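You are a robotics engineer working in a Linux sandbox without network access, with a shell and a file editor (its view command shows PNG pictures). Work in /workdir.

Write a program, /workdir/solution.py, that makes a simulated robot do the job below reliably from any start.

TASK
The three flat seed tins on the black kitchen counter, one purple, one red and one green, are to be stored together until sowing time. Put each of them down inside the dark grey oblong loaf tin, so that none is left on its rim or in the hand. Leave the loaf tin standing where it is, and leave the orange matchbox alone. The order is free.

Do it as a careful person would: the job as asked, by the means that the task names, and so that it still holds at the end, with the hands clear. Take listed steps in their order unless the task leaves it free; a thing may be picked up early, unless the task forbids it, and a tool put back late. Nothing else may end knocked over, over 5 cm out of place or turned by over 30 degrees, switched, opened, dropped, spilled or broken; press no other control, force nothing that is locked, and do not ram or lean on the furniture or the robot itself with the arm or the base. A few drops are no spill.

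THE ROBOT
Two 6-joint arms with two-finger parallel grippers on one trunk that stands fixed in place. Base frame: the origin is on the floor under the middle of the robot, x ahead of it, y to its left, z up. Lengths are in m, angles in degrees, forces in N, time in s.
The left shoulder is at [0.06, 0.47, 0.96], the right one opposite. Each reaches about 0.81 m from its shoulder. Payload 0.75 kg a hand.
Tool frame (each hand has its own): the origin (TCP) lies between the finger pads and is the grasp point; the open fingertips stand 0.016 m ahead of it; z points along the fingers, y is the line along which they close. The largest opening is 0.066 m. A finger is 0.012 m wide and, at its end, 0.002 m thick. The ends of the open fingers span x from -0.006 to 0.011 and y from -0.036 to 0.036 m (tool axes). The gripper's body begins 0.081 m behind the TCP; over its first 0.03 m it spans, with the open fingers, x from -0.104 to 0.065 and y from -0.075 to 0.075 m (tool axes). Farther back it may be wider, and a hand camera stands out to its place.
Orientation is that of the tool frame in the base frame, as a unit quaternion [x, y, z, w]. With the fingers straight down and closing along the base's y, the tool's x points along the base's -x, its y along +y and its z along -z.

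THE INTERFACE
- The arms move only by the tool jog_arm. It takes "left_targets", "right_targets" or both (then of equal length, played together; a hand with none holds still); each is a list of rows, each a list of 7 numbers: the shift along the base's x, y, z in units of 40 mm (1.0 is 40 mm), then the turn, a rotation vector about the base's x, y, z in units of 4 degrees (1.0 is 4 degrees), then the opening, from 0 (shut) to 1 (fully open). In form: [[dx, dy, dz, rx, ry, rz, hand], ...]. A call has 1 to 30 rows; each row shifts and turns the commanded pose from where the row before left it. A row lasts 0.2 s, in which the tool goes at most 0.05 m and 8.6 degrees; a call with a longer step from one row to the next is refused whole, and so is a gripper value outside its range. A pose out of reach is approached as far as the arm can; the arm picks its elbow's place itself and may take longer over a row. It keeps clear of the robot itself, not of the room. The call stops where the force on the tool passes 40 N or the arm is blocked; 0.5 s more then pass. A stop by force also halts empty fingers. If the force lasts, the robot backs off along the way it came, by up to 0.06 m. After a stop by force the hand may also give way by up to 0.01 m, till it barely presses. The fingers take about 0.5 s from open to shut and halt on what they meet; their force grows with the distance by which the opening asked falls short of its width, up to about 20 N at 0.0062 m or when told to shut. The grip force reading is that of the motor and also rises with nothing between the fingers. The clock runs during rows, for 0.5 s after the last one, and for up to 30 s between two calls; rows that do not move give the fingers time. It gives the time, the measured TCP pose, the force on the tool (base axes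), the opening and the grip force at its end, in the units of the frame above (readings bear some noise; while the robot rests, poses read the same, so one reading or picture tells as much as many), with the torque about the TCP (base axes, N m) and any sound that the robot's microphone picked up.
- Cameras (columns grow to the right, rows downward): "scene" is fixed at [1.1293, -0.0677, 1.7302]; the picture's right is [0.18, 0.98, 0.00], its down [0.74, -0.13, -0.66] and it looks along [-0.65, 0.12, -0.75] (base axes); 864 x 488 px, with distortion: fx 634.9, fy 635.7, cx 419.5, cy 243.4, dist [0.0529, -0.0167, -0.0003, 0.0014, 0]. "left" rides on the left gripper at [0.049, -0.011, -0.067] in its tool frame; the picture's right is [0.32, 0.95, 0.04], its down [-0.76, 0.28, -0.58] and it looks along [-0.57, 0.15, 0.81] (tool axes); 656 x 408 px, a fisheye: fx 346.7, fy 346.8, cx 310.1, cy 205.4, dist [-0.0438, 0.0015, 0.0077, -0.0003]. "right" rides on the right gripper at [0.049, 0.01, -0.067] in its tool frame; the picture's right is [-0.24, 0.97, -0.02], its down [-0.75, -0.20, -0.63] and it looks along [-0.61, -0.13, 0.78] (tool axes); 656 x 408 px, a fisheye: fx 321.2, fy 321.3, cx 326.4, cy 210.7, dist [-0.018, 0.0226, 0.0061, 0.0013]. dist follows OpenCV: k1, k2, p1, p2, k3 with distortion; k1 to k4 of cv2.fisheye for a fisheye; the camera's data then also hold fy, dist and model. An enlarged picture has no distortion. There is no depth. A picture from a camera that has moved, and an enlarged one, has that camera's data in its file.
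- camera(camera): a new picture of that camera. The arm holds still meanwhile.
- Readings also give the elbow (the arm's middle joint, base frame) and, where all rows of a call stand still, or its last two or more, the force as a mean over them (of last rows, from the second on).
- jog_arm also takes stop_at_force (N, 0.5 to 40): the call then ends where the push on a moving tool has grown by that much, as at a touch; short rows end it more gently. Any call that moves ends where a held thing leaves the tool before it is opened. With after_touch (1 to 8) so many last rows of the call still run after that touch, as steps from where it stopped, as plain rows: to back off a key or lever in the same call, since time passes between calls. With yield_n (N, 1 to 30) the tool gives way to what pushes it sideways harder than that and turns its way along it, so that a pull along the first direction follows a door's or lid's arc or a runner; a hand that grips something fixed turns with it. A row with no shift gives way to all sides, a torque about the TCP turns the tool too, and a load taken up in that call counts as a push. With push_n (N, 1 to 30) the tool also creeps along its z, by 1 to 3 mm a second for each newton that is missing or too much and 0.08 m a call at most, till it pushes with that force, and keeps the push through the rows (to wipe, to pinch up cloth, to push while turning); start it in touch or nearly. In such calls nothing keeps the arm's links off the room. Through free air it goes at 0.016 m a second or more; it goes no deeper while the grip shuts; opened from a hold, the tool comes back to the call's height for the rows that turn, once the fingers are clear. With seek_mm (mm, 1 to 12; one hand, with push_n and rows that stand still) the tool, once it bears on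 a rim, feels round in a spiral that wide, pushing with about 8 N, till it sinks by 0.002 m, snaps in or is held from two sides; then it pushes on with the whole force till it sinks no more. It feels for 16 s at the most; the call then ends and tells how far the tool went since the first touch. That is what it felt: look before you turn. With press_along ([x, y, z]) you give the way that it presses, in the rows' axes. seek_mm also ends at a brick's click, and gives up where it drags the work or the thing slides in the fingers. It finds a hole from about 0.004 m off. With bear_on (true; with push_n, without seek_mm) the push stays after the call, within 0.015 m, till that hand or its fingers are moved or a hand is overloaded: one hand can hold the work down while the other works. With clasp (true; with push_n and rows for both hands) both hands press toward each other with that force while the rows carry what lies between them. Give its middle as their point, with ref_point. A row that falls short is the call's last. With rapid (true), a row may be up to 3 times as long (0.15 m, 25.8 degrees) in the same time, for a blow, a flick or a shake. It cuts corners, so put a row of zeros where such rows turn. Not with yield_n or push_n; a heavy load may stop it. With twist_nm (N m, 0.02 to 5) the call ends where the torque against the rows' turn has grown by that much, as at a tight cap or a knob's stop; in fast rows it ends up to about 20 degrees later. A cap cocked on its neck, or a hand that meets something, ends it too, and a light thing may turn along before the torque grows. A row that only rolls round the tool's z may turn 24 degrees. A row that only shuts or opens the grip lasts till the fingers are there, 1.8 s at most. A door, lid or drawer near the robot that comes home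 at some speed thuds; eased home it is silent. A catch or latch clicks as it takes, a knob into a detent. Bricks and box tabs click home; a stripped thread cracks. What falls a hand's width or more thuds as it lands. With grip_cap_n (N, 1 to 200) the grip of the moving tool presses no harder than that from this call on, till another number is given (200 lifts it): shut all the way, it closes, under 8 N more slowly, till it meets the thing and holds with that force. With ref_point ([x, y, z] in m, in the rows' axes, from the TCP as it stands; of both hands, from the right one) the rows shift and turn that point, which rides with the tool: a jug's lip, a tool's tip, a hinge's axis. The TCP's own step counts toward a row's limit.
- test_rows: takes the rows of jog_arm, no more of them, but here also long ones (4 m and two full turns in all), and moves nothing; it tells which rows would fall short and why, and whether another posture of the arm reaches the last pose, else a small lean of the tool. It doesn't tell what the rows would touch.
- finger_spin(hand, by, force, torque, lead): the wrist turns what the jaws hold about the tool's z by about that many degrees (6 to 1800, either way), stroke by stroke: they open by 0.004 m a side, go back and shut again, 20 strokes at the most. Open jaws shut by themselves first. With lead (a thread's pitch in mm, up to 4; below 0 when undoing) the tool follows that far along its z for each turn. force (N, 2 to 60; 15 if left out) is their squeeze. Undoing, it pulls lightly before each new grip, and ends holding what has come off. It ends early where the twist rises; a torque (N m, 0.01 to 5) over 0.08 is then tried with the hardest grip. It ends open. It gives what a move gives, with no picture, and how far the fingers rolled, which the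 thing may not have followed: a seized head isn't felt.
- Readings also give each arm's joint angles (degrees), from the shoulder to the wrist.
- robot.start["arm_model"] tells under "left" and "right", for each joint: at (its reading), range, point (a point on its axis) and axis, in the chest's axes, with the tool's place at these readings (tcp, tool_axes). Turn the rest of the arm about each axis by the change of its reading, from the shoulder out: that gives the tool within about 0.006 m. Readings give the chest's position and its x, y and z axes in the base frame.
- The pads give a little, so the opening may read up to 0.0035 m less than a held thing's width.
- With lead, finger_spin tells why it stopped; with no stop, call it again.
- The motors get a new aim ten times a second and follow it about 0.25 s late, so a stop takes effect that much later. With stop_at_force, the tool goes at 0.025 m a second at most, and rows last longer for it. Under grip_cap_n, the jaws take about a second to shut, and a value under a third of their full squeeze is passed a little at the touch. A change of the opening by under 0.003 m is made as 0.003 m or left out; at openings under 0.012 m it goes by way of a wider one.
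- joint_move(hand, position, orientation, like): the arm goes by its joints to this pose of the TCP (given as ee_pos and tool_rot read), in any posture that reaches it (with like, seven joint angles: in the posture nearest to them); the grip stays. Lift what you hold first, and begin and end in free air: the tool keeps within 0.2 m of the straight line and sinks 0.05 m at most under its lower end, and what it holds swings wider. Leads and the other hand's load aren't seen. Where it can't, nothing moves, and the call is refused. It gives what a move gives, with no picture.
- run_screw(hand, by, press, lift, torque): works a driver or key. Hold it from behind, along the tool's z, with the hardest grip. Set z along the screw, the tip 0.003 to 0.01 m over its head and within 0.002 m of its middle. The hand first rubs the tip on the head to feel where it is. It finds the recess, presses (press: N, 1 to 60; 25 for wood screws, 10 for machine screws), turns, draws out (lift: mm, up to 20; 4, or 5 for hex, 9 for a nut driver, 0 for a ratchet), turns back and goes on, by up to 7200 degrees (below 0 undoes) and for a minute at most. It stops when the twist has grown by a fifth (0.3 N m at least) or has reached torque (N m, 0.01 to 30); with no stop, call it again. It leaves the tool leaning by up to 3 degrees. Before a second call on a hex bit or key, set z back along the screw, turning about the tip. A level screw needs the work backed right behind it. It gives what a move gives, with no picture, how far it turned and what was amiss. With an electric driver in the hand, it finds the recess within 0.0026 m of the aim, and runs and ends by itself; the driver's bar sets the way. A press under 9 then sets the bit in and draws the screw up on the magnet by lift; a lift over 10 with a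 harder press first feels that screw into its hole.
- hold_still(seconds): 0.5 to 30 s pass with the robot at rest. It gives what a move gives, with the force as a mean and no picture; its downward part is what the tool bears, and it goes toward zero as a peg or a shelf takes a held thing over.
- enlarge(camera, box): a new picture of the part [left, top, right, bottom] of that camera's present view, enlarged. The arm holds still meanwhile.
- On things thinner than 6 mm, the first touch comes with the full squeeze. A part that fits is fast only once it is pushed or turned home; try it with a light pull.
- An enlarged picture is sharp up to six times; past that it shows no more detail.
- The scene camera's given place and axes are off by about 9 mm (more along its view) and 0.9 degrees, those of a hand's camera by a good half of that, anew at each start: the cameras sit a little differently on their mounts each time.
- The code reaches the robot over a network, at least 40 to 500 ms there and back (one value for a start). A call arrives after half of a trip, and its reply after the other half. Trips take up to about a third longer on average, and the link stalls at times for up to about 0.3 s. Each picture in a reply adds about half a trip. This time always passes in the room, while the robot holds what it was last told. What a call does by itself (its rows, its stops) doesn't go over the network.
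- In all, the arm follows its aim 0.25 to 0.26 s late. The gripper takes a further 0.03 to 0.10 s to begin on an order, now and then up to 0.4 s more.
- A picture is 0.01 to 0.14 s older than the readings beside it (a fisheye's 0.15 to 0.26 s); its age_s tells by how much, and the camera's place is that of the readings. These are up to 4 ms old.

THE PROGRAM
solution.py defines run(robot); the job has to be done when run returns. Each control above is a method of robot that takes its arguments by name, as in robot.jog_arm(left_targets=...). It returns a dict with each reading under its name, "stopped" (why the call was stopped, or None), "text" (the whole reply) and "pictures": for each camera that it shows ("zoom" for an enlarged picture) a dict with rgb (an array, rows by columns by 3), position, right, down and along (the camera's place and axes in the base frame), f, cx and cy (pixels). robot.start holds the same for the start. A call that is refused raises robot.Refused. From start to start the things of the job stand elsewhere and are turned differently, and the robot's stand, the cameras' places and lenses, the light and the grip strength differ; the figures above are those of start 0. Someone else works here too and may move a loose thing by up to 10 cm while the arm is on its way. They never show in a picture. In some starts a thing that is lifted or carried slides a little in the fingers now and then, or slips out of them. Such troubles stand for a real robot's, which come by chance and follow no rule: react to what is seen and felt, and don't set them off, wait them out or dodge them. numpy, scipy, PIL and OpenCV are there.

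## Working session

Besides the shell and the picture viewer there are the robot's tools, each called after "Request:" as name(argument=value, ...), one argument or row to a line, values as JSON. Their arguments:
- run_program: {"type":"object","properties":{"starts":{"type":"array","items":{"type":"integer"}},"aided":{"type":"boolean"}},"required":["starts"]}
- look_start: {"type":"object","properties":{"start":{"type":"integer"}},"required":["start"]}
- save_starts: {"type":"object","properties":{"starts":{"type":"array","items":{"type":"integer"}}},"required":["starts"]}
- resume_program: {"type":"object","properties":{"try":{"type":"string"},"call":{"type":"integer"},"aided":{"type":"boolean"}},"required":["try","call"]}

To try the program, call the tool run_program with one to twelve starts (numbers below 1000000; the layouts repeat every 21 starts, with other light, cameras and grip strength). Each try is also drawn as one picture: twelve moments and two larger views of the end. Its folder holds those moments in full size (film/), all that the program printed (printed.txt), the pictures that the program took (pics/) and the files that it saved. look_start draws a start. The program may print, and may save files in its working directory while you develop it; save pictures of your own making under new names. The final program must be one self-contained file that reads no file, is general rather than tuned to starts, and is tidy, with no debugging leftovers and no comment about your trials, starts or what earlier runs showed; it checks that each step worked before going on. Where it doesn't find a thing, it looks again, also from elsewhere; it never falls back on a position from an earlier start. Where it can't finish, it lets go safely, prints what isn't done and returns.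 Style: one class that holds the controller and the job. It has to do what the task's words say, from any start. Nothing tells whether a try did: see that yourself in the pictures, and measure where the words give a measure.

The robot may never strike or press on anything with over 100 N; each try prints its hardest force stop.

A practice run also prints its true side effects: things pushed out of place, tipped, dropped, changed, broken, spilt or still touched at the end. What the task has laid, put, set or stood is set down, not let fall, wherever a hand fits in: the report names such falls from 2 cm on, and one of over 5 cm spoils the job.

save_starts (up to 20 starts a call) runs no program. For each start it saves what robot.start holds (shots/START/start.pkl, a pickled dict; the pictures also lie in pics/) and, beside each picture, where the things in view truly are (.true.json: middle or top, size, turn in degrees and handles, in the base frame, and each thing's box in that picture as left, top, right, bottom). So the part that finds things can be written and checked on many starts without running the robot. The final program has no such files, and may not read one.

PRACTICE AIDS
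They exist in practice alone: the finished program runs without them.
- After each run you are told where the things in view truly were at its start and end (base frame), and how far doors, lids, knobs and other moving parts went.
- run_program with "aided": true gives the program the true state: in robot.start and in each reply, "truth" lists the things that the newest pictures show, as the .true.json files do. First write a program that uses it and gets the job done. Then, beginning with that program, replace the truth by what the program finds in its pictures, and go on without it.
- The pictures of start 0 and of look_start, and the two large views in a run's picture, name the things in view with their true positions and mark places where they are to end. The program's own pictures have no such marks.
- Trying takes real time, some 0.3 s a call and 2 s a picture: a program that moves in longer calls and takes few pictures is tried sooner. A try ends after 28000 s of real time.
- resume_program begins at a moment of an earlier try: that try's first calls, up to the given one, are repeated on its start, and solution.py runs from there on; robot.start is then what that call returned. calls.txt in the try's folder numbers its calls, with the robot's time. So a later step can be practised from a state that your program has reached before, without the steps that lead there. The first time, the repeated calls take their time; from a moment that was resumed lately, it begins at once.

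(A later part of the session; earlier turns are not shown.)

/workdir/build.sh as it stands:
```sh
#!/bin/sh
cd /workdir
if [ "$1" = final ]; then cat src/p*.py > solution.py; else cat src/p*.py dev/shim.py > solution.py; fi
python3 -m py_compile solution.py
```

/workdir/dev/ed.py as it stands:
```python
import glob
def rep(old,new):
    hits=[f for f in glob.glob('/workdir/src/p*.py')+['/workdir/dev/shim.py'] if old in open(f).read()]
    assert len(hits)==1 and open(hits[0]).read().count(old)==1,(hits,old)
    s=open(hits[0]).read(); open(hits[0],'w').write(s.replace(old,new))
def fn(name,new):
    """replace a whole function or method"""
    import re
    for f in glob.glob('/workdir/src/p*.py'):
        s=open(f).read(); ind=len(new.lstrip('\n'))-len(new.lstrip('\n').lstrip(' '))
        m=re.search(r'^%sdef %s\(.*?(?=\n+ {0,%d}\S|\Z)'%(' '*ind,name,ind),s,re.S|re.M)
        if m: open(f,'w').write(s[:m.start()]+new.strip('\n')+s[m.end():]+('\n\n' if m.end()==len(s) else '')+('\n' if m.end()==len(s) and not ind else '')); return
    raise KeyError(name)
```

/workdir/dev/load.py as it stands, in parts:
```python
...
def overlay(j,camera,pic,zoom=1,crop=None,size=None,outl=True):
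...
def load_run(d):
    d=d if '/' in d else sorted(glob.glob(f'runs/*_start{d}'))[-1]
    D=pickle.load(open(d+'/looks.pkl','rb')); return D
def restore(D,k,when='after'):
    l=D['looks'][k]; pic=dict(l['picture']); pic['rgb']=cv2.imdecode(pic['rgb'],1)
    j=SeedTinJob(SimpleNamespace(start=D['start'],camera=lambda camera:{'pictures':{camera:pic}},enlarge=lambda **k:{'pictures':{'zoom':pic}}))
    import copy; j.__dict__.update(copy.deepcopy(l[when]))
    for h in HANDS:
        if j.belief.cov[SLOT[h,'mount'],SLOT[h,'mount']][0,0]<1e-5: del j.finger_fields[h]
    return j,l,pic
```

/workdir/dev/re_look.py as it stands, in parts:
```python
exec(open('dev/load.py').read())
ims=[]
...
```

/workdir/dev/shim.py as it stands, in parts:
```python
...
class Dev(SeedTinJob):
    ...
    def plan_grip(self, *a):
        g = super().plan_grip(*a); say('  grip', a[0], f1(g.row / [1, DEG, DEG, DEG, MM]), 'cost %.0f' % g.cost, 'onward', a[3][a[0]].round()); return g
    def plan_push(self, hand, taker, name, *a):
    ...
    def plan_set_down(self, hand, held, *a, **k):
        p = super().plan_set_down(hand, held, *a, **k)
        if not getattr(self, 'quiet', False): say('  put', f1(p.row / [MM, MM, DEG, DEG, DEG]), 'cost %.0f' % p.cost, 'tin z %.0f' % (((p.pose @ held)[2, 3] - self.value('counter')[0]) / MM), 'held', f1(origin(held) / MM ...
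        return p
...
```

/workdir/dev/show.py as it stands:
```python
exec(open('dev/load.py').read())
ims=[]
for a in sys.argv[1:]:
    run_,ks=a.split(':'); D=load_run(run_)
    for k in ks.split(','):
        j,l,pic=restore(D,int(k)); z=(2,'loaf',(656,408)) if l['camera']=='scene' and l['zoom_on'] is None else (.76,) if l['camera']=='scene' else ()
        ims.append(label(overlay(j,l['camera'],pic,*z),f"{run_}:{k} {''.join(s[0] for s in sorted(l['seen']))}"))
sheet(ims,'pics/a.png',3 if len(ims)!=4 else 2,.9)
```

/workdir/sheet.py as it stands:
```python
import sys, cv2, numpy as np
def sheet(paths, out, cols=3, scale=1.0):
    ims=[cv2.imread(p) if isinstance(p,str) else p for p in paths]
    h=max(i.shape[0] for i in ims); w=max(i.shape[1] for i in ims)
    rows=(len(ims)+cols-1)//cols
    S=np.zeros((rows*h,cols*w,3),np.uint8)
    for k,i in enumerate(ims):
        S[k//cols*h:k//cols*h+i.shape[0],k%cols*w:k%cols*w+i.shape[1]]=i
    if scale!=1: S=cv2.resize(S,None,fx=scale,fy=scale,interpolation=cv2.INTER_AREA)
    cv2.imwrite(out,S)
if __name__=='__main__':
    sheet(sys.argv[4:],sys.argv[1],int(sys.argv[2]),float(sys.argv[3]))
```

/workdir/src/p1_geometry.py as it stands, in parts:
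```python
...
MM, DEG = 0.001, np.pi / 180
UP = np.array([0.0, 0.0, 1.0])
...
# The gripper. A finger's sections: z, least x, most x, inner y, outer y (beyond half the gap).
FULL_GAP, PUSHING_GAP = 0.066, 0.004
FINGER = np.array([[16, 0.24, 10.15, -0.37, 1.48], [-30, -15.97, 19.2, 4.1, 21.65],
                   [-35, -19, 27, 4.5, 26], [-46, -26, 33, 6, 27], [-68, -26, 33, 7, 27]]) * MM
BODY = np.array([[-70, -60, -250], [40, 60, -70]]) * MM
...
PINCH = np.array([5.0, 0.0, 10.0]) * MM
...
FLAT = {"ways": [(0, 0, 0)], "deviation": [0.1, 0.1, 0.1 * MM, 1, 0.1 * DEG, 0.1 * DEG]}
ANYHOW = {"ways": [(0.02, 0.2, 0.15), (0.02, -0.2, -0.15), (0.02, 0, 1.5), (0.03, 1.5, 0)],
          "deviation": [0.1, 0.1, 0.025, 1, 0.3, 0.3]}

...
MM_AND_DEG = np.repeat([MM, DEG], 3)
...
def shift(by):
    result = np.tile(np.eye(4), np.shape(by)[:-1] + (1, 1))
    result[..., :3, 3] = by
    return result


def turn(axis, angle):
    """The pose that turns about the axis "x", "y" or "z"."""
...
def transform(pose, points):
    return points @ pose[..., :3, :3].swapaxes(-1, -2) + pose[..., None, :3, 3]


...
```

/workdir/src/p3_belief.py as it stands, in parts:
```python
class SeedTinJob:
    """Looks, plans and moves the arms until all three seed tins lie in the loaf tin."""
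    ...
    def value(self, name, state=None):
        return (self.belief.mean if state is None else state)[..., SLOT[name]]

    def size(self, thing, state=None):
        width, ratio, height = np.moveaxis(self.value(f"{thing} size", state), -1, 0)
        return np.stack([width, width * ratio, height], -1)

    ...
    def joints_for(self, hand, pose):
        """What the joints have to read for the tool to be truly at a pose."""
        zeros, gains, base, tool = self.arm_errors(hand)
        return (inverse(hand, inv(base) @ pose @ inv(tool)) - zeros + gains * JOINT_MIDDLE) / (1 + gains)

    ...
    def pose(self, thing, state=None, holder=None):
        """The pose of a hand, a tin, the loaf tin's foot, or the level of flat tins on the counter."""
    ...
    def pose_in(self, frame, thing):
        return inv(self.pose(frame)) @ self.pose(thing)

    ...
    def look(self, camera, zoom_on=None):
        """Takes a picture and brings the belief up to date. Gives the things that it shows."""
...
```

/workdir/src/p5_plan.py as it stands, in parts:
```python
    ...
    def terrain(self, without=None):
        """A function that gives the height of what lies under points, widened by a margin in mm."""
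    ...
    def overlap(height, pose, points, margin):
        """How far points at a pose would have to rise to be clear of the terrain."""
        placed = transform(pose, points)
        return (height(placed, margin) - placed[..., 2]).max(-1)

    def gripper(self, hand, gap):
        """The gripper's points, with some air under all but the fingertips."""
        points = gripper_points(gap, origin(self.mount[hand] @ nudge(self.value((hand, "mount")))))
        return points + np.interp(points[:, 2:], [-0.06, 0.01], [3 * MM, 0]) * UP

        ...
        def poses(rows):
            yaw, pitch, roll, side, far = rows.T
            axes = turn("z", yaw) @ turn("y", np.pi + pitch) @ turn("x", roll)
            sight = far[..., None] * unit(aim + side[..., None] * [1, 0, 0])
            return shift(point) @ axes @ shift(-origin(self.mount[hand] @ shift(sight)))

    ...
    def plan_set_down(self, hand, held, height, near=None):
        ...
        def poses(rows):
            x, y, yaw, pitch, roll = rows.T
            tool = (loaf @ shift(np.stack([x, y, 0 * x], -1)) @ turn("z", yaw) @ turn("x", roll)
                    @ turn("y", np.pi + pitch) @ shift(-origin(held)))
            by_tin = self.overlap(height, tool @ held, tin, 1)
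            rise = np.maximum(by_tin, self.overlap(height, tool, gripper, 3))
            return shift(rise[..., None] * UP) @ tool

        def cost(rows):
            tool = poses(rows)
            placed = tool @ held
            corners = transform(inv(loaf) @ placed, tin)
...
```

```bash
cd /workdir && grep -n "put \|STORE\|fingers" runs/027_start72/log.txt | cut -c1-150; tail -n 22 runs/027_start72/log.txt | cut -c1-200; echo; tail -n 32 runs/027_start74/log.txt | cut -c1-170
```

```text
4:STORE purple
21:   fingers #18 0.0 -> 54.1 33.1 tin 55.5 75.5 18.4
28:  put -1.3 22.9 163.0 34.2 14.9 cost 50 tin z 37 held 3.9 -0.3 11.1 pitch 39
34:  put 0.5 24.4 164.4 34.7 13.9 cost 33 tin z 34 held 4.0 -0.3 11.0 pitch 39
40:  put -1.7 23.4 163.5 33.4 15.0 cost 35 tin z 34 held 3.9 -0.3 11.0 pitch 40
42:  put -1.2 21.8 161.3 33.9 15.0 cost 36 tin z 34 held 3.9 -0.3 11.0 pitch 40
45:   fingers #32 61.1 -> 61.0 0.2 tin 55.4 75.4 18.2
46:put True
53:STORE red
69:   fingers #51 0.0 -> 54.7 33.1 tin 55.4 75.3 18.2
76:  put -2.6 24.1 -16.1 -36.8 -13.7 cost 15 tin z 37 held 5.9 -0.4 10.3 pitch -28
82:  put -2.7 24.2 -16.1 -36.7 -13.8 cost 15 tin z 37 held 5.9 -0.4 10.3 pitch -28
88:  put -3.2 24.4 -17.0 -36.5 -13.2 cost 15 tin z 37 held 5.9 -0.4 10.3 pitch -28
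90:  put -3.2 24.5 -17.0 -36.6 -13.2 cost 15 tin z 37 held 5.9 -0.4 10.3 pitch -28
93:   fingers #65 61.7 -> 61.8 0.0 tin 55.4 75.4 18.1
94:put True
101:STORE green
119:   fingers #86 0.0 -> 56.2 32.6 tin 55.4 75.3 18.1
126:  put 0.9 43.8 -123.5 -41.7 3.1 cost 24 tin z 50 held 5.6 0.8 11.9 pitch -25
132:  put 0.5 43.4 -122.1 -42.4 3.3 cost 27 tin z 51 held 5.9 0.4 11.0 pitch -25
139:  put 6.4 42.3 -120.9 -42.5 5.3 cost 31 tin z 54 held 6.1 0.3 10.9 pitch -25
141:  put 6.5 42.3 -120.3 -42.7 5.5 cost 30 tin z 54 held 6.1 0.3 10.9 pitch -25
143:   fingers #100 63.0 -> 63.0 0.0 tin 55.3 75.2 18.1
144:put True
 look 32 #93 scene zoom ['green', 'loaf', 'red'] L/75/27/0 L/75/24/0 L/75/21/0 g/40/39/1 g/41/40/1 r/52/28/0 r/52/51/0 r/52/19/0 r/52/36/0 t0.5
      err loaf -0.8 1.5 0.3 -0.4 size 1.1 0.9 -0.6 | r -0.0 0.5 0.1 tilt 0 0 | g -0.1 0.4 1.0 tilt 26 25 | tin 55.3 75.2 18.1
  put 0.5 43.4 -122.1 -42.4 3.3 cost 27 tin z 51 held 5.9 0.4 11.0 pitch -25
   move #94 l z 114 e_tool 6.9 0.3 4.5 dz -8.1 q [-45  61  20   8  53  -9] F 1.7 -0.8 3.3 gap 56.0 
   move #95 l z 114 e_tool 1.8 -0.1 1.3 dz -2.2 q [-45  62  18   8  54  -9] F -23.8 23.6 -8.9 gap 56.0 
 look 33 #96 left  ['green', 'loaf', 'red'] g/40/0/0 g/44/25/0 g/51/44/0 g/40/0/2 g/44/25/6 g/51/35/0 r/41/40/1 r/29/29/1 r/41/29/0 r/29/20/0 L/35/14/0 L/35/10/0 t0.3
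      err loaf -0.7 1.5 0.5 -0.4 size 1.1 0.9 -0.6 | r -0.0 0.4 0.1 tilt 0 1 | g 0.4 0.7 -0.6 tilt 22 22 | tin 55.3 75.2 18.1
 look 34 #97 scene zoom ['green', 'loaf', 'red'] L/83/34/0 L/83/31/0 L/81/26/0 g/43/41/0 g/41/39/0 r/48/21/0 r/47/46/0 r/48/15/0 r/47/32/0 t0.5
      err loaf -0.7 1.5 0.5 -0.4 size 1.1 0.9 -0.6 | r 0.0 0.4 0.1 tilt 0 1 | g 0.1 0.6 -0.5 tilt 22 22 | tin 55.3 75.2 18.1
  put 6.4 42.3 -120.9 -42.5 5.3 cost 31 tin z 54 held 6.1 0.3 10.9 pitch -25
   move #98 l z 82 e_tool 1.7 -0.6 0.6 dz -1.7 q [-45  63  19  11  55 -11] F -1.9 4.6 1.6 gap 56.0 
  put 6.5 42.3 -120.3 -42.7 5.5 cost 30 tin z 54 held 6.1 0.3 10.9 pitch -25
   move #99 l z 66 e_tool 1.0 -0.6 0.1 dz -0.9 q [-46  65  19  12  56 -12] F -21.9 23.3 -4.0 gap 56.0 
   fingers #100 63.0 -> 63.0 0.0 tin 55.3 75.2 18.1
put True
   move #101 l z 116 e_tool -1.6 -2.8 0.6 dz 0.5 q [-46  62  17  11  55 -11] F 25.3 -26.3 5.5 gap 63.0 
   move #102 l z 131 e_tool -0.7 0.8 0.9 dz -1.4 q [ -40   49   37  -12   49 -128] F 22.3 -18.8 5.9 gap 65.9 
 look 35 #104 left  ['green', 'loaf', 'red'] g/86/71/1 g/68/32/0 g/86/50/0 g/68/22/0 r/36/34/2 r/36/24/0 L/76/25/7 L/76/23/1 t0.3
      err loaf -2.0 -0.9 0.1 -0.1 size 0.9 0.7 -0.8 | r 0.0 1.2 0.2 tilt 0 1 | g 0.1 1.0 -0.8 tilt 0 3 | tin 55.3 75.2 18.0
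   move #105 l z 226 e_tool 0.2 -0.6 -0.6 dz 0.6 q [  0 -28  97   0 110  -2] F 1.8 -2.8 -6.2 gap 65.9 
 look 36 #107 scene  ['green', 'loaf', 'red'] L/92/35/1 L/92/31/0 L/92/28/0 r/30/25/0 r/28/27/0 r/30/18/0 r/28/19/0 g/69/30/1 g/66/29/1 g/69/39/1 g/66/36/1 t0.5
      err loaf -1.5 -0.1 0.2 0.2 size 1.0 0.7 -0.7 | r -0.1 1.2 0.1 tilt 0 1 | g -1.9 3.9 -1.3 tilt 0 4 | tin 55.3 75.2 18.0

stop(force)
   move #107 r z 115 e_tool -2.3 1.5 -0.6 dz 2.1 q [ 55  61  16 -11  58  14] F 3.7 5.1 -5.7 gap 59.6 
  !! 108 jog_arm stopped in row 7 (right hand): the force on the tool passed its limit at 40 N (the readings are from after the stop); the commanded pose is now the measu
   move #109 r z 119 e_tool 28.3 21.0 23.4 dz 8.5 q [54 59 19 -9 57 25] F 2.3 3.4 2.4 gap 65.6 STOPPED
stop(force)
  !! 110 jog_arm stopped in row 3 (right hand): the force on the tool passed its limit at 40 N (the readings are from after the stop); the commanded pose is now the measu
   move #111 r z 119 e_tool 28.2 20.8 23.7 dz 8.1 q [54 58 20 -9 56 26] F 3.9 5.2 1.0 gap 65.6 STOPPED
stop(force)
  !! 112 jog_arm stopped in row 4 (right hand): the force on the tool passed its limit at 40 N (the readings are from after the stop); the commanded pose is now the measu
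   move #113 r z 119 e_tool 29.0 21.7 21.3 dz 10.7 q [54 58 20 -9 56 27] F -14.8 -18.5 -10.5 gap 65.6 STOPPED
stop(force)
  !! 114 jog_arm stopped in row 5 (right hand): the force on the tool passed its limit at 40 N (the readings are from after the stop); the commanded pose is now the measu
   move #115 r z 119 e_tool 29.6 21.9 19.4 dz 12.4 q [54 57 22 -9 55 30] F 1.4 2.2 -0.7 gap 65.6 STOPPED
stop(force)
  !! 116 jog_arm stopped in row 4 (right hand): the force on the tool passed its limit at 40 N (the readings are from after the stop); the commanded pose is now the measu
   move #117 r z 119 e_tool 30.8 23.0 17.4 dz 15.0 q [54 57 22 -9 55 32] F -1.3 -1.3 -3.8 gap 65.6 STOPPED
stop(force)
  !! 118 jog_arm stopped in row 6 (right hand): the force on the tool passed its limit at 40 N (the readings are from after the stop); the commanded pose is now the measu
   move #119 r z 119 e_tool 30.7 23.1 14.5 dz 17.0 q [54 56 22 -8 55 38] F -10.1 -15.5 -8.0 gap 65.6 STOPPED
stop(force)
  !! 120 jog_arm stopped in row 6 (right hand): the force on the tool passed its limit at 40 N (the readings are from after the stop); the commanded pose is now the measu
   move #121 r z 119 e_tool 31.1 24.7 10.2 dz 21.0 q [53 55 24 -7 54 43] F 8.4 9.5 3.1 gap 65.6 STOPPED
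stop(force)
  !! 122 jog_arm stopped in row 5 (right hand): the force on the tool passed its limit at 40 N (the readings are from after the stop); the commanded pose is now the measu
   move #123 r z 119 e_tool 30.1 25.1 8.4 dz 21.8 q [53 54 25 -6 53 47] F -3.5 -5.1 -4.1 gap 65.6 STOPPED
stop(force)
   move #124 r z 119 e_tool 1.8 1.5 -1.9 dz 3.0 q [ 50  45  43   6  47 132] F 18.7 23.7 5.4 gap 65.6 
 look 35 #126 right  ['green', 'loaf', 'purple', 'red'] r/68/34/0 r/68/63/0 r/68/24/0 r/68/44/0 g/20/19/1 g/20/14/0 p/43/31/1 p/42/41/0 p/43/22/0 p/42/29/0 L/71/24/4 L/71
      err loaf -2.8 -0.5 -3.4 0.6 size -4.1 -1.5 -1.2 | p -0.0 -0.5 0.7 tilt 0 0 | r 0.9 0.0 0.5 tilt 0 2 | g 0.7 -0.2 0.8 tilt 0 3 | tin 52.9 72.0 18.0
   move #127 r z 224 e_tool 3.1 -0.6 -1.8 dz 1.8 q [  1 -28  96  -4 112   4] F 1.8 2.6 -9.1 gap 65.6 
 look 36 #129 scene  ['green', 'loaf', 'purple', 'red'] L/92/41/1 L/92/38/0 L/92/34/0 p/36/35/0 p/41/40/0 p/36/25/0 p/41/29/0 r/47/45/0 r/49/48/0 r/47/32/0 r/49/34/0 g/20
      err loaf -2.5 -1.3 -3.4 0.5 size -4.1 -1.5 -1.2 | p -0.2 -0.5 0.7 tilt 0 0 | r 0.8 0.1 0.6 tilt 0 2 | g -3.1 -0.3 2.1 tilt 0 5 | tin 52.9 72.0 18.0
```

View /workdir/runs/027_start72/film.png

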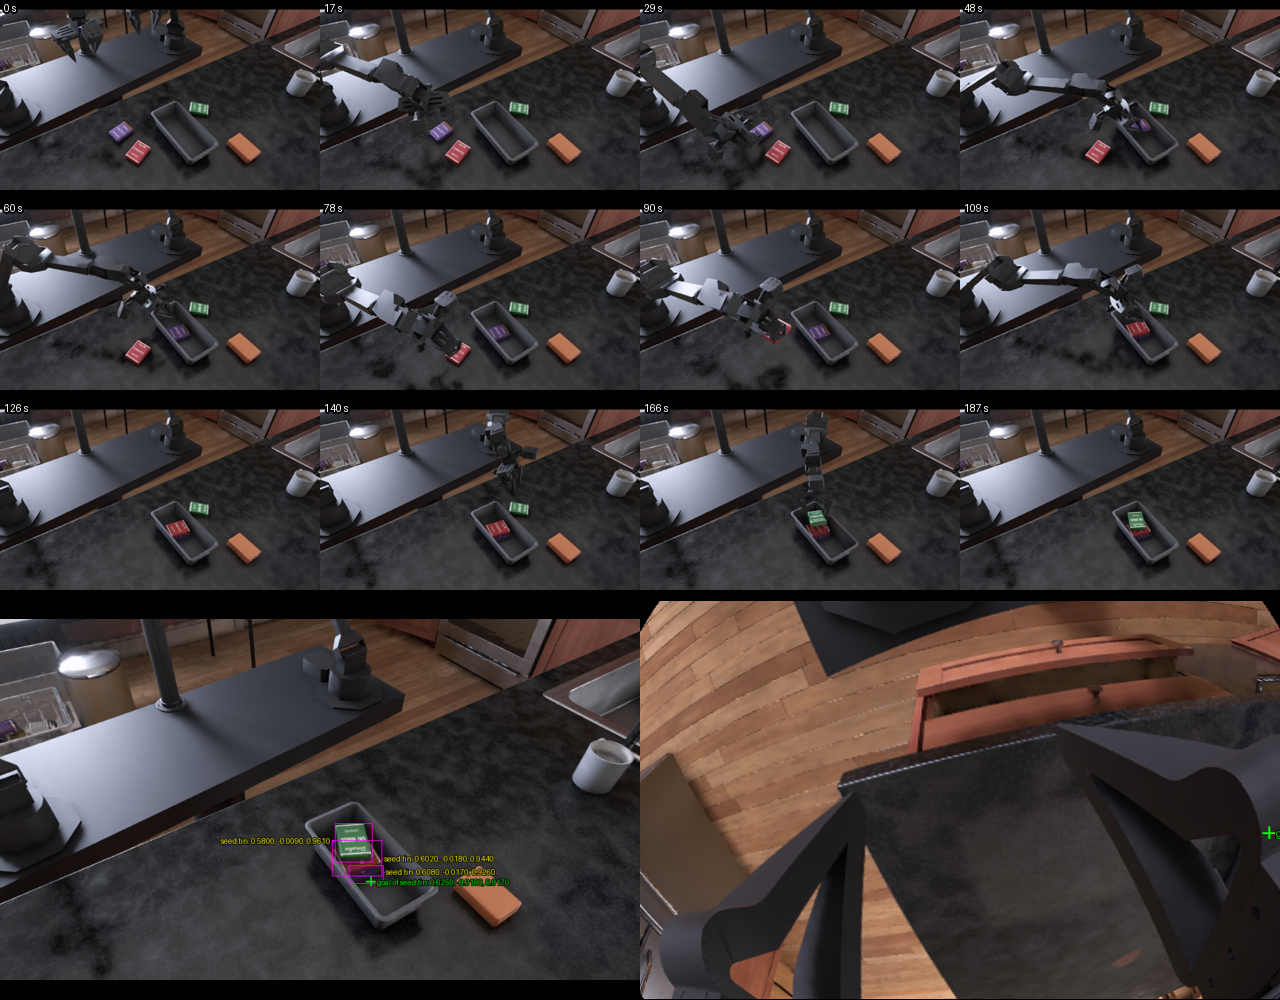

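```bash
cd /workdir && sed -n 8,12p runs/027_start72/log.txt | cut -c1-200; sed -n 36,50p runs/027_start72/log.txt | cut -c1-200; cat > dev/t_lim.py <<'E'
exec(open('dev/load.py').read())
D=load_run('72'); j,l,pic=restore(D,10); hand='right'; held=j.pose_in(hand,'purple'); h=j.terrain()
print(j.size('loaf')/MM)
def rep(held,tag):
    p=min((j.plan_set_down(hand,held,h) for _ in range(3)),key=lambda p:p.cost); G=j.gripper(hand,0.0605); P=transform(p.pose,G); c=h(P,3)-P[:,2]; o=np.argsort(-c)[:3]
    print(tag,'row',p.row/[MM,MM,DEG,DEG,DEG],'cost %.0f'%p.cost,'fall %.1f'%(((p.pose@held)[2,3]-j.value('counter')[0])/MM-13.5),'q',j.joints_for(hand,p.pose)[[1,2]]/DEG,'bind',(G[o]/MM).round().astype(int).tolist(),c[o]/MM)
rep(held,'actual')
for pitch in (-38,-15,0,15,28,40):
    for off in (-18,0,18):
        rep(shift(PINCH)@turn('y',-pitch*DEG)@shift([-off*MM,0,0])@turn('z',np.pi/2),f'p{pitch} o{off}')
E
python3 dev/t_lim.py
```

```text
      err loaf -4.6 -0.5 -2.0 0.3 size 4.0 2.1 2.5 | p -2.6 -1.3 1.2 tilt 0 0 | r -0.4 -0.5 1.2 tilt 0 0 | tin 56.1 76.0 18.4
  grip left -0.1 40.0 7.8 -11.3 -12.0 cost 616 onward [133. 118. 131. 132. 104.  90.  99.]
  grip right 0.6 40.0 -0.0 -0.0 -0.0 cost 2 onward [16. 15. 16. 21. 29.  8.  0.]
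   move #9 r z 120 e_tool -1.3 -0.5 3.7 dz -3.7 q [13 29 71 41 78 94] F 20.6 4.7 2.6 gap 65.9 
   move #12 r z 74 e_tool -1.0 -0.2 1.5 dz -1.8 q [13 31 76 42 72 88] F 4.5 0.9 6.0 gap 65.9 
 look 9 #27 right  ['green', 'loaf', 'purple'] p/54/54/0 p/53/53/0 p/54/43/0 p/53/42/0 g/50/50/1 g/50/50/1 L/42/17/0 L/42/13/0 t0.2
      err loaf -2.1 -0.1 -0.5 0.4 size 1.5 1.1 -0.4 | p -0.3 -0.3 1.5 tilt 15 15 | g -1.2 0.8 1.1 tilt 0 0 | tin 55.4 75.4 18.2
 look 10 #28 scene zoom ['green', 'loaf', 'purple', 'red'] L/63/28/0 L/63/24/0 L/64/21/0 L/55/4/1 p/23/21/0 p/30/29/0 r/75/75/0 r/73/73/0 g/64/63/0 g/63/62/0 t0.5
      err loaf -2.1 0.1 -0.4 0.4 size 1.5 1.1 -0.5 | p -0.2 -0.5 1.3 tilt 15 15 | r 1.1 0.1 1.1 tilt 0 0 | g -1.2 0.8 1.1 tilt 0 0 | tin 55.4 75.4 18.2
  put -1.7 23.4 163.5 33.4 15.0 cost 35 tin z 34 held 3.9 -0.3 11.0 pitch 40
   move #29 r z 56 e_tool 0.6 1.0 -2.3 dz 2.4 q [ 38  65  17   5  61 149] F -28.6 -23.1 -7.0 gap 54.1 
  put -1.2 21.8 161.3 33.9 15.0 cost 36 tin z 34 held 3.9 -0.3 11.0 pitch 40
   move #30 r z 41 e_tool 3.5 1.9 -2.0 dz 4.0 q [ 39  67  17   3  59 151] F 9.9 7.9 5.5 gap 54.1 
   move #31 r z 41 e_tool 0.3 -0.1 -1.0 dz 0.9 q [ 39  67  17   3  61 151] F -27.0 -21.9 -5.8 gap 54.1 
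   fingers #32 61.1 -> 61.0 0.2 tin 55.4 75.4 18.2
put True
   move #33 r z 116 e_tool -1.7 -1.2 3.3 dz -3.9 q [ 39  62  15   3  60 152] F -3.4 -2.1 -8.3 gap 61.0 
   move #34 r z 117 e_tool -1.4 -0.1 0.7 dz -1.3 q [ 40  47  43  -2  46 149] F 24.4 20.0 4.7 gap 65.9 
 look 11 #36 right  ['green', 'loaf', 'purple', 'red'] p/73/66/1 p/62/50/1 p/73/47/1 p/62/35/1 r/41/41/0 r/42/41/0 g/41/39/0 g/44/42/0 L/58/21/0 L/58/18/0 t0.3
      err loaf -1.7 0.8 -0.9 -0.6 size 1.4 1.0 -0.3 | p -0.0 0.4 0.4 tilt 0 1 | r -2.0 0.1 1.1 tilt 0 0 | g 1.5 0.7 1.1 tilt 0 0 | tin 55.4 75.4 18.2
[122.1 234.5  66.5]
actual row [ -1.5  22.5 162.8  33.6  15. ] cost 35 fall 20.8 q [67.  16.7] bind [[-20, -62, -65], [-19, 35, -33], [-26, -57, -59]] [ 0.  -0.1 -1.5]
p-38 o-18 row [ -1.4  37.2  -9.1 -44.7  -6.6] cost 43 fall 22.6 q [68.6 16.2] bind [[33, 57, -59], [30, 62, -65], [33, -57, -49]] [ 2.4  0.  -0.2]
p-38 o0 row [  0.2  25.5 -15.8 -36.7 -12.3] cost 42 fall 22.2 q [67.3 16.2] bind [[27, -35, -33], [30, -36, -38], [30, 62, -65]] [ 2.5 -0.  -0. ]
p-38 o18 row [ 12.   43.6 151.6  51.5  -0. ] cost 94 fall 27.6 q [53.2 45.6] bind [[-14, -50, -24], [-16, -52, -28], [-19, 56, -33]] [ 1.3 -0.  -0.6]
p-15 o-18 row [  1.1  31.6 -18.5 -43.6  -6.1] cost 29 fall 19.0 q [67.3 17.6] bind [[33, -57, -44], [47, 23, -69], [33, 57, -54]] [-0.1 -0.3 -0.6]
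p-15 o0 row [  0.2  25.5 -15.9 -36.6 -12.4] cost 43 fall 22.1 q [67.4 16. ] bind [[30, 62, -65], [30, -36, -38], [27, -35, -33]] [ 0.  -0.1 -1.9]
p-15 o18 row [ -0.7  56.9 124.3  35.2  -0. ] cost 62 fall 24.8 q [64.6 17.7] bind [[-13, 48, -20], [-14, 50, -24], [-16, 52, -28]] [ 0.  -2.4 -4.8]
p0 o-18 row [  2.   55.1 -39.1 -37.4  -0. ] cost 39 fall 21.2 q [65.2 17.8] bind [[27, 56, -33], [27, -56, -33], [19, 52, -28]] [ 0.  -0.  -0.9]
p0 o0 row [ -1.   24.4 162.   34.7  12.7] cost 56 fall 24.4 q [66.5 17.4] bind [[-19, 35, -33], [-26, -57, -59], [-16, 52, -28]] [-0.2 -0.6 -1.8]
p0 o18 row [  3.7  37.9 154.7  40.9   0.8] cost 45 fall 22.1 q [66.6 17.2] bind [[-22, 57, -38], [-22, -57, -38], [-26, -57, -44]] [-0.1 -0.3 -0.3]
p15 o-18 row [ -0.6  57.2 -39.4 -36.3   0. ] cost 64 fall 25.1 q [64.2 18. ] bind [[18, 50, -24], [27, -56, -33], [18, 48, -20]] [-5.9 -7.8 -8.1]
p15 o0 row [  0.4  24.2 164.2  33.8  14.2] cost 40 fall 21.4 q [67.7 15.4] bind [[-20, -62, -65], [-22, 36, -38], [-26, -57, -59]] [ 0.  -1.2 -1.8]
p15 o18 row [  0.8  31.1 162.7  41.3   7.3] cost 26 fall 18.4 q [67.6 17.3] bind [[-26, -57, -54], [-26, 57, -44], [-26, -57, -59]] [ 0.5 -0.2 -0.3]
p28 o-18 row [ -3.4  59.8 -42.7 -34.8  -0. ] cost 84 fall 27.6 q [63.3 18.2] bind [[18, 48, -20], [18, -48, -20], [17, 46, -16]] [ -8.3  -8.3 -10.8]
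p28 o0 row [ -1.2  22.9 163.1  33.4  15. ] cost 41 fall 22.1 q [67.1 16.3] bind [[-20, -62, -65], [-19, 35, -33], [-26, -57, -59]] [-0.  -0.  -1.5]
p28 o18 row [ -0.7   3.8 163.2  43.8  15.9] cost 26 fall 18.1 q [69.4 16.5] bind [[-26, -75, -93], [-26, 36, -49], [-26, -75, -78]] [-0.  -0.  -0.2]
p40 o-18 row [  4.5  56.3 -49.8 -50.   -0. ] cost 93 fall 27.5 q [49.9 49.5] bind [[17, 46, -16], [18, 48, -20], [18, -48, -20]] [-0.4 -2.3 -2.3]
p40 o0 row [ -1.3  22.8 162.8  33.7  15. ] cost 41 fall 22.2 q [66.7 17.2] bind [[-20, -62, -65], [-19, 35, -33], [-26, -57, -59]] [ 0.  -0.  -1.5]
p40 o18 row [ -2.3 -15.1 159.6  38.6  34.9] cost 21 fall 15.8 q [70.5 17.7] bind [[-28, -36, -107], [0, -32, 16], [-26, -75, -93]] [-0.  -0.2 -0.8]
```

```bash
cd /workdir && python3 - <<'E'
exec(open('/workdir/dev/ed.py').read())
rep('''            rise = np.maximum(by_tin, self.overlap(height, tool, gripper, 3))
            return shift(rise[..., None] * UP) @ tool

        def cost(rows):
            tool = poses(rows)
            placed''','''            short = np.maximum(self.overlap(height, tool, gripper, 3) - by_tin, 0)
            rise = by_tin + short - np.interp(short, [9 * MM, 15 * MM], [0, AIR])
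            return shift(rise[..., None] * UP) @ tool

        def cost(rows):
            tool = poses(rows)
            placed''')
rep('[-0.06, 0.01], [3 * MM, 0]) * UP','[-0.06, 0.01], [AIR, 0]) * UP')
rep('FULL_GAP, PUSHING_GAP = 0.066, 0.004\n','FULL_GAP, PUSHING_GAP = 0.066, 0.004\nAIR = 3 * MM    # kept under the gripper, unless a tin has to get lower\n')
E
grep -n "put \|STORE\|fingers" runs/027_start88/log.txt | cut -c1-150 | tail -n 18; tail -n 16 runs/027_start88/log.txt | cut -c1-200; python3 dev/show.py 88:11,23,40,41,42,43
```

```text
59:STORE green
75:   fingers #56 0.0 -> 56.6 29.1 tin 57.0 77.8 18.8
82:  put 4.1 6.7 16.8 33.1 -17.7 cost 15 tin z 37 held 4.3 0.1 10.1 pitch 28
88:  put 4.2 6.2 16.4 33.2 -17.5 cost 15 tin z 37 held 4.4 0.1 10.1 pitch 28
94:  put 2.8 6.3 16.8 33.5 -17.7 cost 15 tin z 37 held 4.5 0.1 10.1 pitch 28
96:  put 3.0 6.0 17.0 33.0 -18.4 cost 15 tin z 37 held 4.5 0.1 10.1 pitch 28
98:   fingers #71 63.6 -> 63.7 0.0 tin 57.1 77.8 18.8
99:put True
106:STORE red
121:   fingers #87 4.0 -> 3.8 0.1 tin 57.1 77.8 18.8
130:STORE red
146:   fingers #108 0.0 -> 57.6 29.4 tin 57.0 77.8 18.7
153:  put -2.2 24.3 -26.1 -41.1 -12.2 cost 30 tin z 52 held 2.5 0.4 11.1 pitch -33
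159:  put -2.2 24.3 -26.2 -41.3 -12.2 cost 30 tin z 51 held 2.5 0.0 11.1 pitch -33
166:  put -2.2 24.4 -26.7 -42.0 -8.6 cost 30 tin z 50 held 2.3 0.0 11.3 pitch -32
168:  put -2.4 24.4 -27.8 -39.8 -6.5 cost 31 tin z 50 held 2.3 0.0 11.3 pitch -32
171:   fingers #123 64.4 -> 64.5 0.1 tin 57.0 77.8 18.5
172:put True
      err loaf -2.4 0.3 5.7 -0.6 size -3.1 -1.3 -1.2 | tin 57.0 77.7 18.5
 look 40 #131 scene  ['green', 'loaf', 'purple'] L/78/31/0 L/78/27/0 L/78/24/0 g/49/0/0 g/27/0/0 g/49/0/9 g/27/13/1 p/24/24/0 p/24/24/0 p/24/17/0 p/24/17/0 FLAT/r/49/0/0 t0.5
      err loaf -2.0 0.1 5.7 -0.5 size -3.1 -1.3 -1.2 | p -0.8 0.2 -0.8 tilt 0 1 | g 28.4 3.7 7.2 tilt 23 3 | tin 57.0 77.7 18.5
SEARCH red
   move #132 r z 229 e_tool 0.7 -1.0 -0.7 dz 0.7 q [  3 -28  98  -5 111   2] F 3.3 -2.1 -2.9 gap 64.5 
 look 41 #134 scene  ['green', 'loaf', 'purple'] L/87/35/0 L/87/31/0 L/87/27/0 g/49/0/1 g/27/0/1 g/49/0/5 g/27/16/1 p/25/25/0 p/25/25/0 p/25/17/0 p/25/17/0 FLAT/r/49/0/0 t0.5
      err loaf -2.0 0.1 5.7 -0.5 size -3.1 -1.3 -1.2 | p -0.7 0.2 -0.8 tilt 0 1 | g 24.9 2.3 7.9 tilt 23 9 | tin 57.0 77.7 18.5
   move #135 l z 121 e_tool -0.7 0.4 2.8 dz -2.7 q [ -42   45   44  -10   55 -111] F -18.7 16.7 -7.6 gap 63.7 
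 look 42 #137 left  ['green', 'loaf'] g/72/0/12 g/36/25/2 g/72/0/10 g/36/19/1 L/62/25/1 L/62/21/0 FLAT/r/64/0/0 ANY/r/64/0/2 t1.1
      err loaf -1.9 0.1 5.6 -0.5 size -3.1 -1.3 -1.2 | g 23.7 2.1 7.2 tilt 23 10 | tin 57.0 77.8 18.5
   move #138 l z 121 e_tool -0.9 5.4 0.5 dz -3.1 q [ -40   45   46   -5   46 -129] F -14.6 12.1 -3.0 gap 63.7 
 look 43 #140 left  ['green', 'loaf', 'purple', 'red'] g/75/0/3 g/40/22/4 g/75/0/9 g/40/21/1 p/31/21/10 p/27/20/9 p/31/21/0 p/27/19/0 L/47/10/4 L/47/14/1 FLAT/r/59/0/0 ANY/r/59/37/1 t1.1
      err loaf 0.5 0.4 5.6 -0.5 size -3.2 -1.4 -1.2 | p 2.8 0.0 -1.0 tilt 0 2 | g 23.2 2.1 7.1 tilt 23 10 | r 1.4 0.3 -1.1 tilt 23 24 | tin 57.0 77.7 18.5
   move #141 l z 229 e_tool 0.3 0.9 -1.3 dz 1.3 q [ -2 -29  98   4 109   0] F 3.7 -2.4 -2.3 gap 63.7 
 look 44 #143 scene  ['green', 'loaf', 'purple', 'red'] L/86/34/5 L/86/31/0 L/87/27/0 g/49/0/1 g/28/13/1 g/49/0/2 g/28/17/0 p/28/26/2 p/30/28/2 p/28/19/0 p/30/21/0 r/37/37/0 r/39/39/0 r/37/26/0 r/39/2
      err loaf -1.9 0.2 5.8 -0.4 size -3.2 -1.4 -1.3 | p -0.1 0.6 0.7 tilt 0 3 | g 19.8 1.4 7.0 tilt 23 10 | r 1.2 0.7 -1.2 tilt 23 24 | tin 57.0 77.7 18.4
```

View /workdir/pics/a.png

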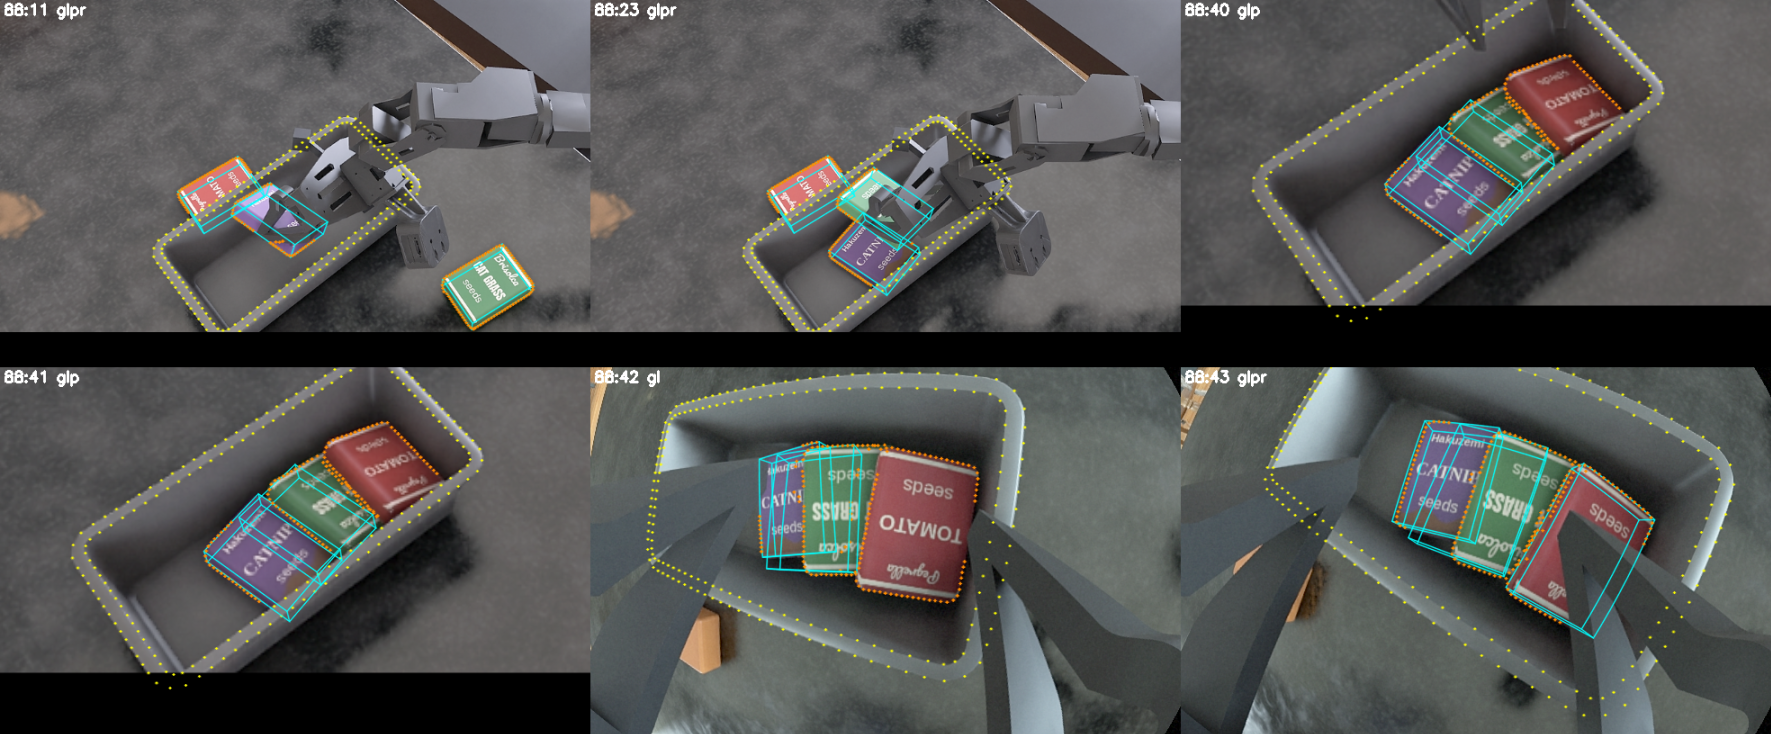

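```bash
cd /workdir && sed -n 169,182p runs/027_start88/log.txt | cut -c1-220; cat > /tmp/t.py <<'E'
exec(open('dev/load.py').read())
f0=SeedTinJob.fit_tin
def ft(self,view,name,rays,belief,holder,needed,weight):
    r=f0(self,view,name,rays,belief,holder,needed,weight)
    if name=='red': print(len(rays),'share %.2f %.2f'%(np.mean(1/(1+r.misses**4)),np.mean(r.misses>3)),round(r.surprise),self.value(name,r.mean)/MM_AND_DEG)
    self.last=r if name=='red' and (not hasattr(self,'last') or np.mean(1/(1+r.misses**4))>np.mean(1/(1+self.last.misses**4))) else getattr(self,'last',None) or r
    return r
SeedTinJob.fit_tin=ft
D=load_run('88'); j,l,pic=restore(D,42,'before'); j.look('left')
print([(t['centre'],t['yaw'],t['tilt']) for t in l['truth'] if t['name']=='seed tin'])
sheet([overlay(j,'left',pic,3,(370,175),(656,600))],'pics/a.png',1,1)
E
python3 /tmp/t.py
```

```text
   move #121 r z 60 e_tool -1.5 1.0 -1.6 dz 2.0 q [ 44  65  20   1  56 -20] F -25.1 -23.4 -4.4 gap 57.4 
   move #122 r z 60 e_tool -1.3 0.8 -1.4 dz 1.8 q [ 44  65  20   1  56 -20] F -17.6 -15.7 -2.1 gap 57.4 
   fingers #123 64.4 -> 64.5 0.1 tin 57.0 77.8 18.5
put True
   move #124 r z 121 e_tool 1.8 -0.6 3.7 dz -3.8 q [ 43  61  19   0  56 -19] F -1.8 -1.8 -8.0 gap 64.5 
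  !! 125 jog_arm stopped in row 5 (right hand): the force on the tool passed its limit at 40 N (the readings are from after the stop); the commanded pose is now the measured one []
   move #126 r z 133 e_tool -8.2 23.9 30.8 dz -15.9 q [ 43  61  20   0  55 -15] F -7.5 -7.2 -6.0 gap 64.5 STOPPED
stop(force)
   move #128 r z 133 e_tool -0.6 1.4 1.7 dz -0.9 q [ 43  51  34   7  52 125] F 5.9 6.0 -4.3 gap 64.5 
 look 39 #130 right  ['loaf'] r/54/0/29 r/54/0/21 FLAT/r/54/0/0 ANY/r/54/0/1 L/67/25/0 L/67/21/0 t1.0
      err loaf -2.4 0.3 5.7 -0.6 size -3.1 -1.3 -1.2 | tin 57.0 77.7 18.5
 look 40 #131 scene  ['green', 'loaf', 'purple'] L/78/31/0 L/78/27/0 L/78/24/0 g/49/0/0 g/27/0/0 g/49/0/9 g/27/13/1 p/24/24/0 p/24/24/0 p/24/17/0 p/24/17/0 FLAT/r/49/0/0 t0.5
      err loaf -2.0 0.1 5.7 -0.5 size -3.1 -1.3 -1.2 | p -0.8 0.2 -0.8 tilt 0 1 | g 28.4 3.7 7.2 tilt 23 3 | tin 57.0 77.7 18.5
SEARCH red
64 share 0.32 0.55 0 [520.3  23.7   0.   -4.2   0.   -0. ]
64 share 0.11 0.69 0 [523.7  19.8   0.   40.5  -0.    0. ]
64 share 0.16 0.77 0 [526.6  22.8   0.   95.7  -0.   -0. ]
64 share 0.18 0.66 0 [528.1  18.3   0.  158.6  -0.    0. ]
64 share 0.69 0.09 2 [518.7  18.1  28.5  -2.7  26.2 -12.6]
64 share 0.39 0.25 5 [518.4  18.   51.   68.1  39.1  -2.5]
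64 share 0.51 0.25 4 [523.2  22.9  41.7  92.   36.3  -9.3]
64 share 0.15 0.36 2 [517.3  26.3  40.5 134.7  26.1  19.2]
64 share 0.71 0.06 2 [518.8  24.   34.7  -6.3 -31.6  -8.7]
64 share 0.16 0.39 4 [519.4  17.3  39.7  58.1  20.3 -10.4]
64 share 0.67 0.00 2 [499.3  22.5  54.5  84.7 -22.9  -5.3]
64 share 0.16 0.38 1 [517.4  23.9  29.3 132.5   2.9   0.2]
64 share 0.79 0.20 16 [518.8  20.6  17.5  -4.    3.5 154.8]
64 share 0.37 0.20 11 [505.6   2.8  99.2  16.4  12.4  83.7]
64 share 0.63 0.00 15 [523.3  18.1 117.9  80.9  -1.7  90.7]
64 share 0.53 0.12 14 [512.9  26.8  47.8 147.9  37.1  37.9]
64 share 0.65 0.00 7 [517.4  15.1  48.9  -1.2  45.6 -10.9]
64 share 0.39 0.31 2 [504.3  27.5  45.7  46.3 108.3   7.7]
64 share 0.59 0.00 8 [500.9   6.1 100.   91.1  76.7  -4.5]
64 share 0.39 0.23 3 [505.1  18.8  52.2 113.  112.4  -0.7]
[([0.615, 0.01, 0.919], -170.0, 0), ([0.519, 0.021, 0.932], -6.0, 23), ([0.562, 0.014, 0.929], 6.0, 23)]
```

View /workdir/pics/a.png

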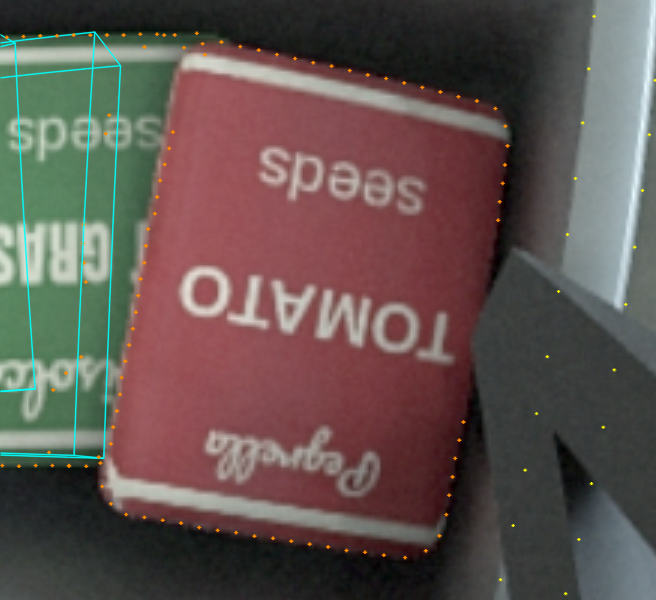

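```bash
cd /workdir && python3 - <<'E'
exec(open('/workdir/dev/ed.py').read())
rep('''ANYHOW = {"ways": [(0.02, 0.2, 0.15), (0.02, -0.2, -0.15), (0.02, 0, 1.5), (0.03, 1.5, 0)],
''','''ANYHOW = {"ways": [(0.02, 0.2, 0.15), (0.02, -0.2, -0.15), (0.025, 0, 0.5), (0.025, 0, -0.5),
                   (0.02, 0, 1.5), (0.03, 1.5, 0)],
''')
E
python3 /tmp/t.py | sort -k3 -n -r | head -4; ./build.sh
```

```text
[([0.615, 0.01, 0.919], -170.0, 0), ([0.519, 0.021, 0.932], -6.0, 23), ([0.562, 0.014, 0.929], 6.0, 23)]
64 share 0.79 0.20 16 [518.8  20.6  17.5  -4.    3.5 154.8]
64 share 0.71 0.06 2 [518.8  24.   34.7  -6.3 -31.6  -8.7]
64 share 0.69 0.09 2 [518.7  18.1  28.5  -2.7  26.2 -12.6]
```

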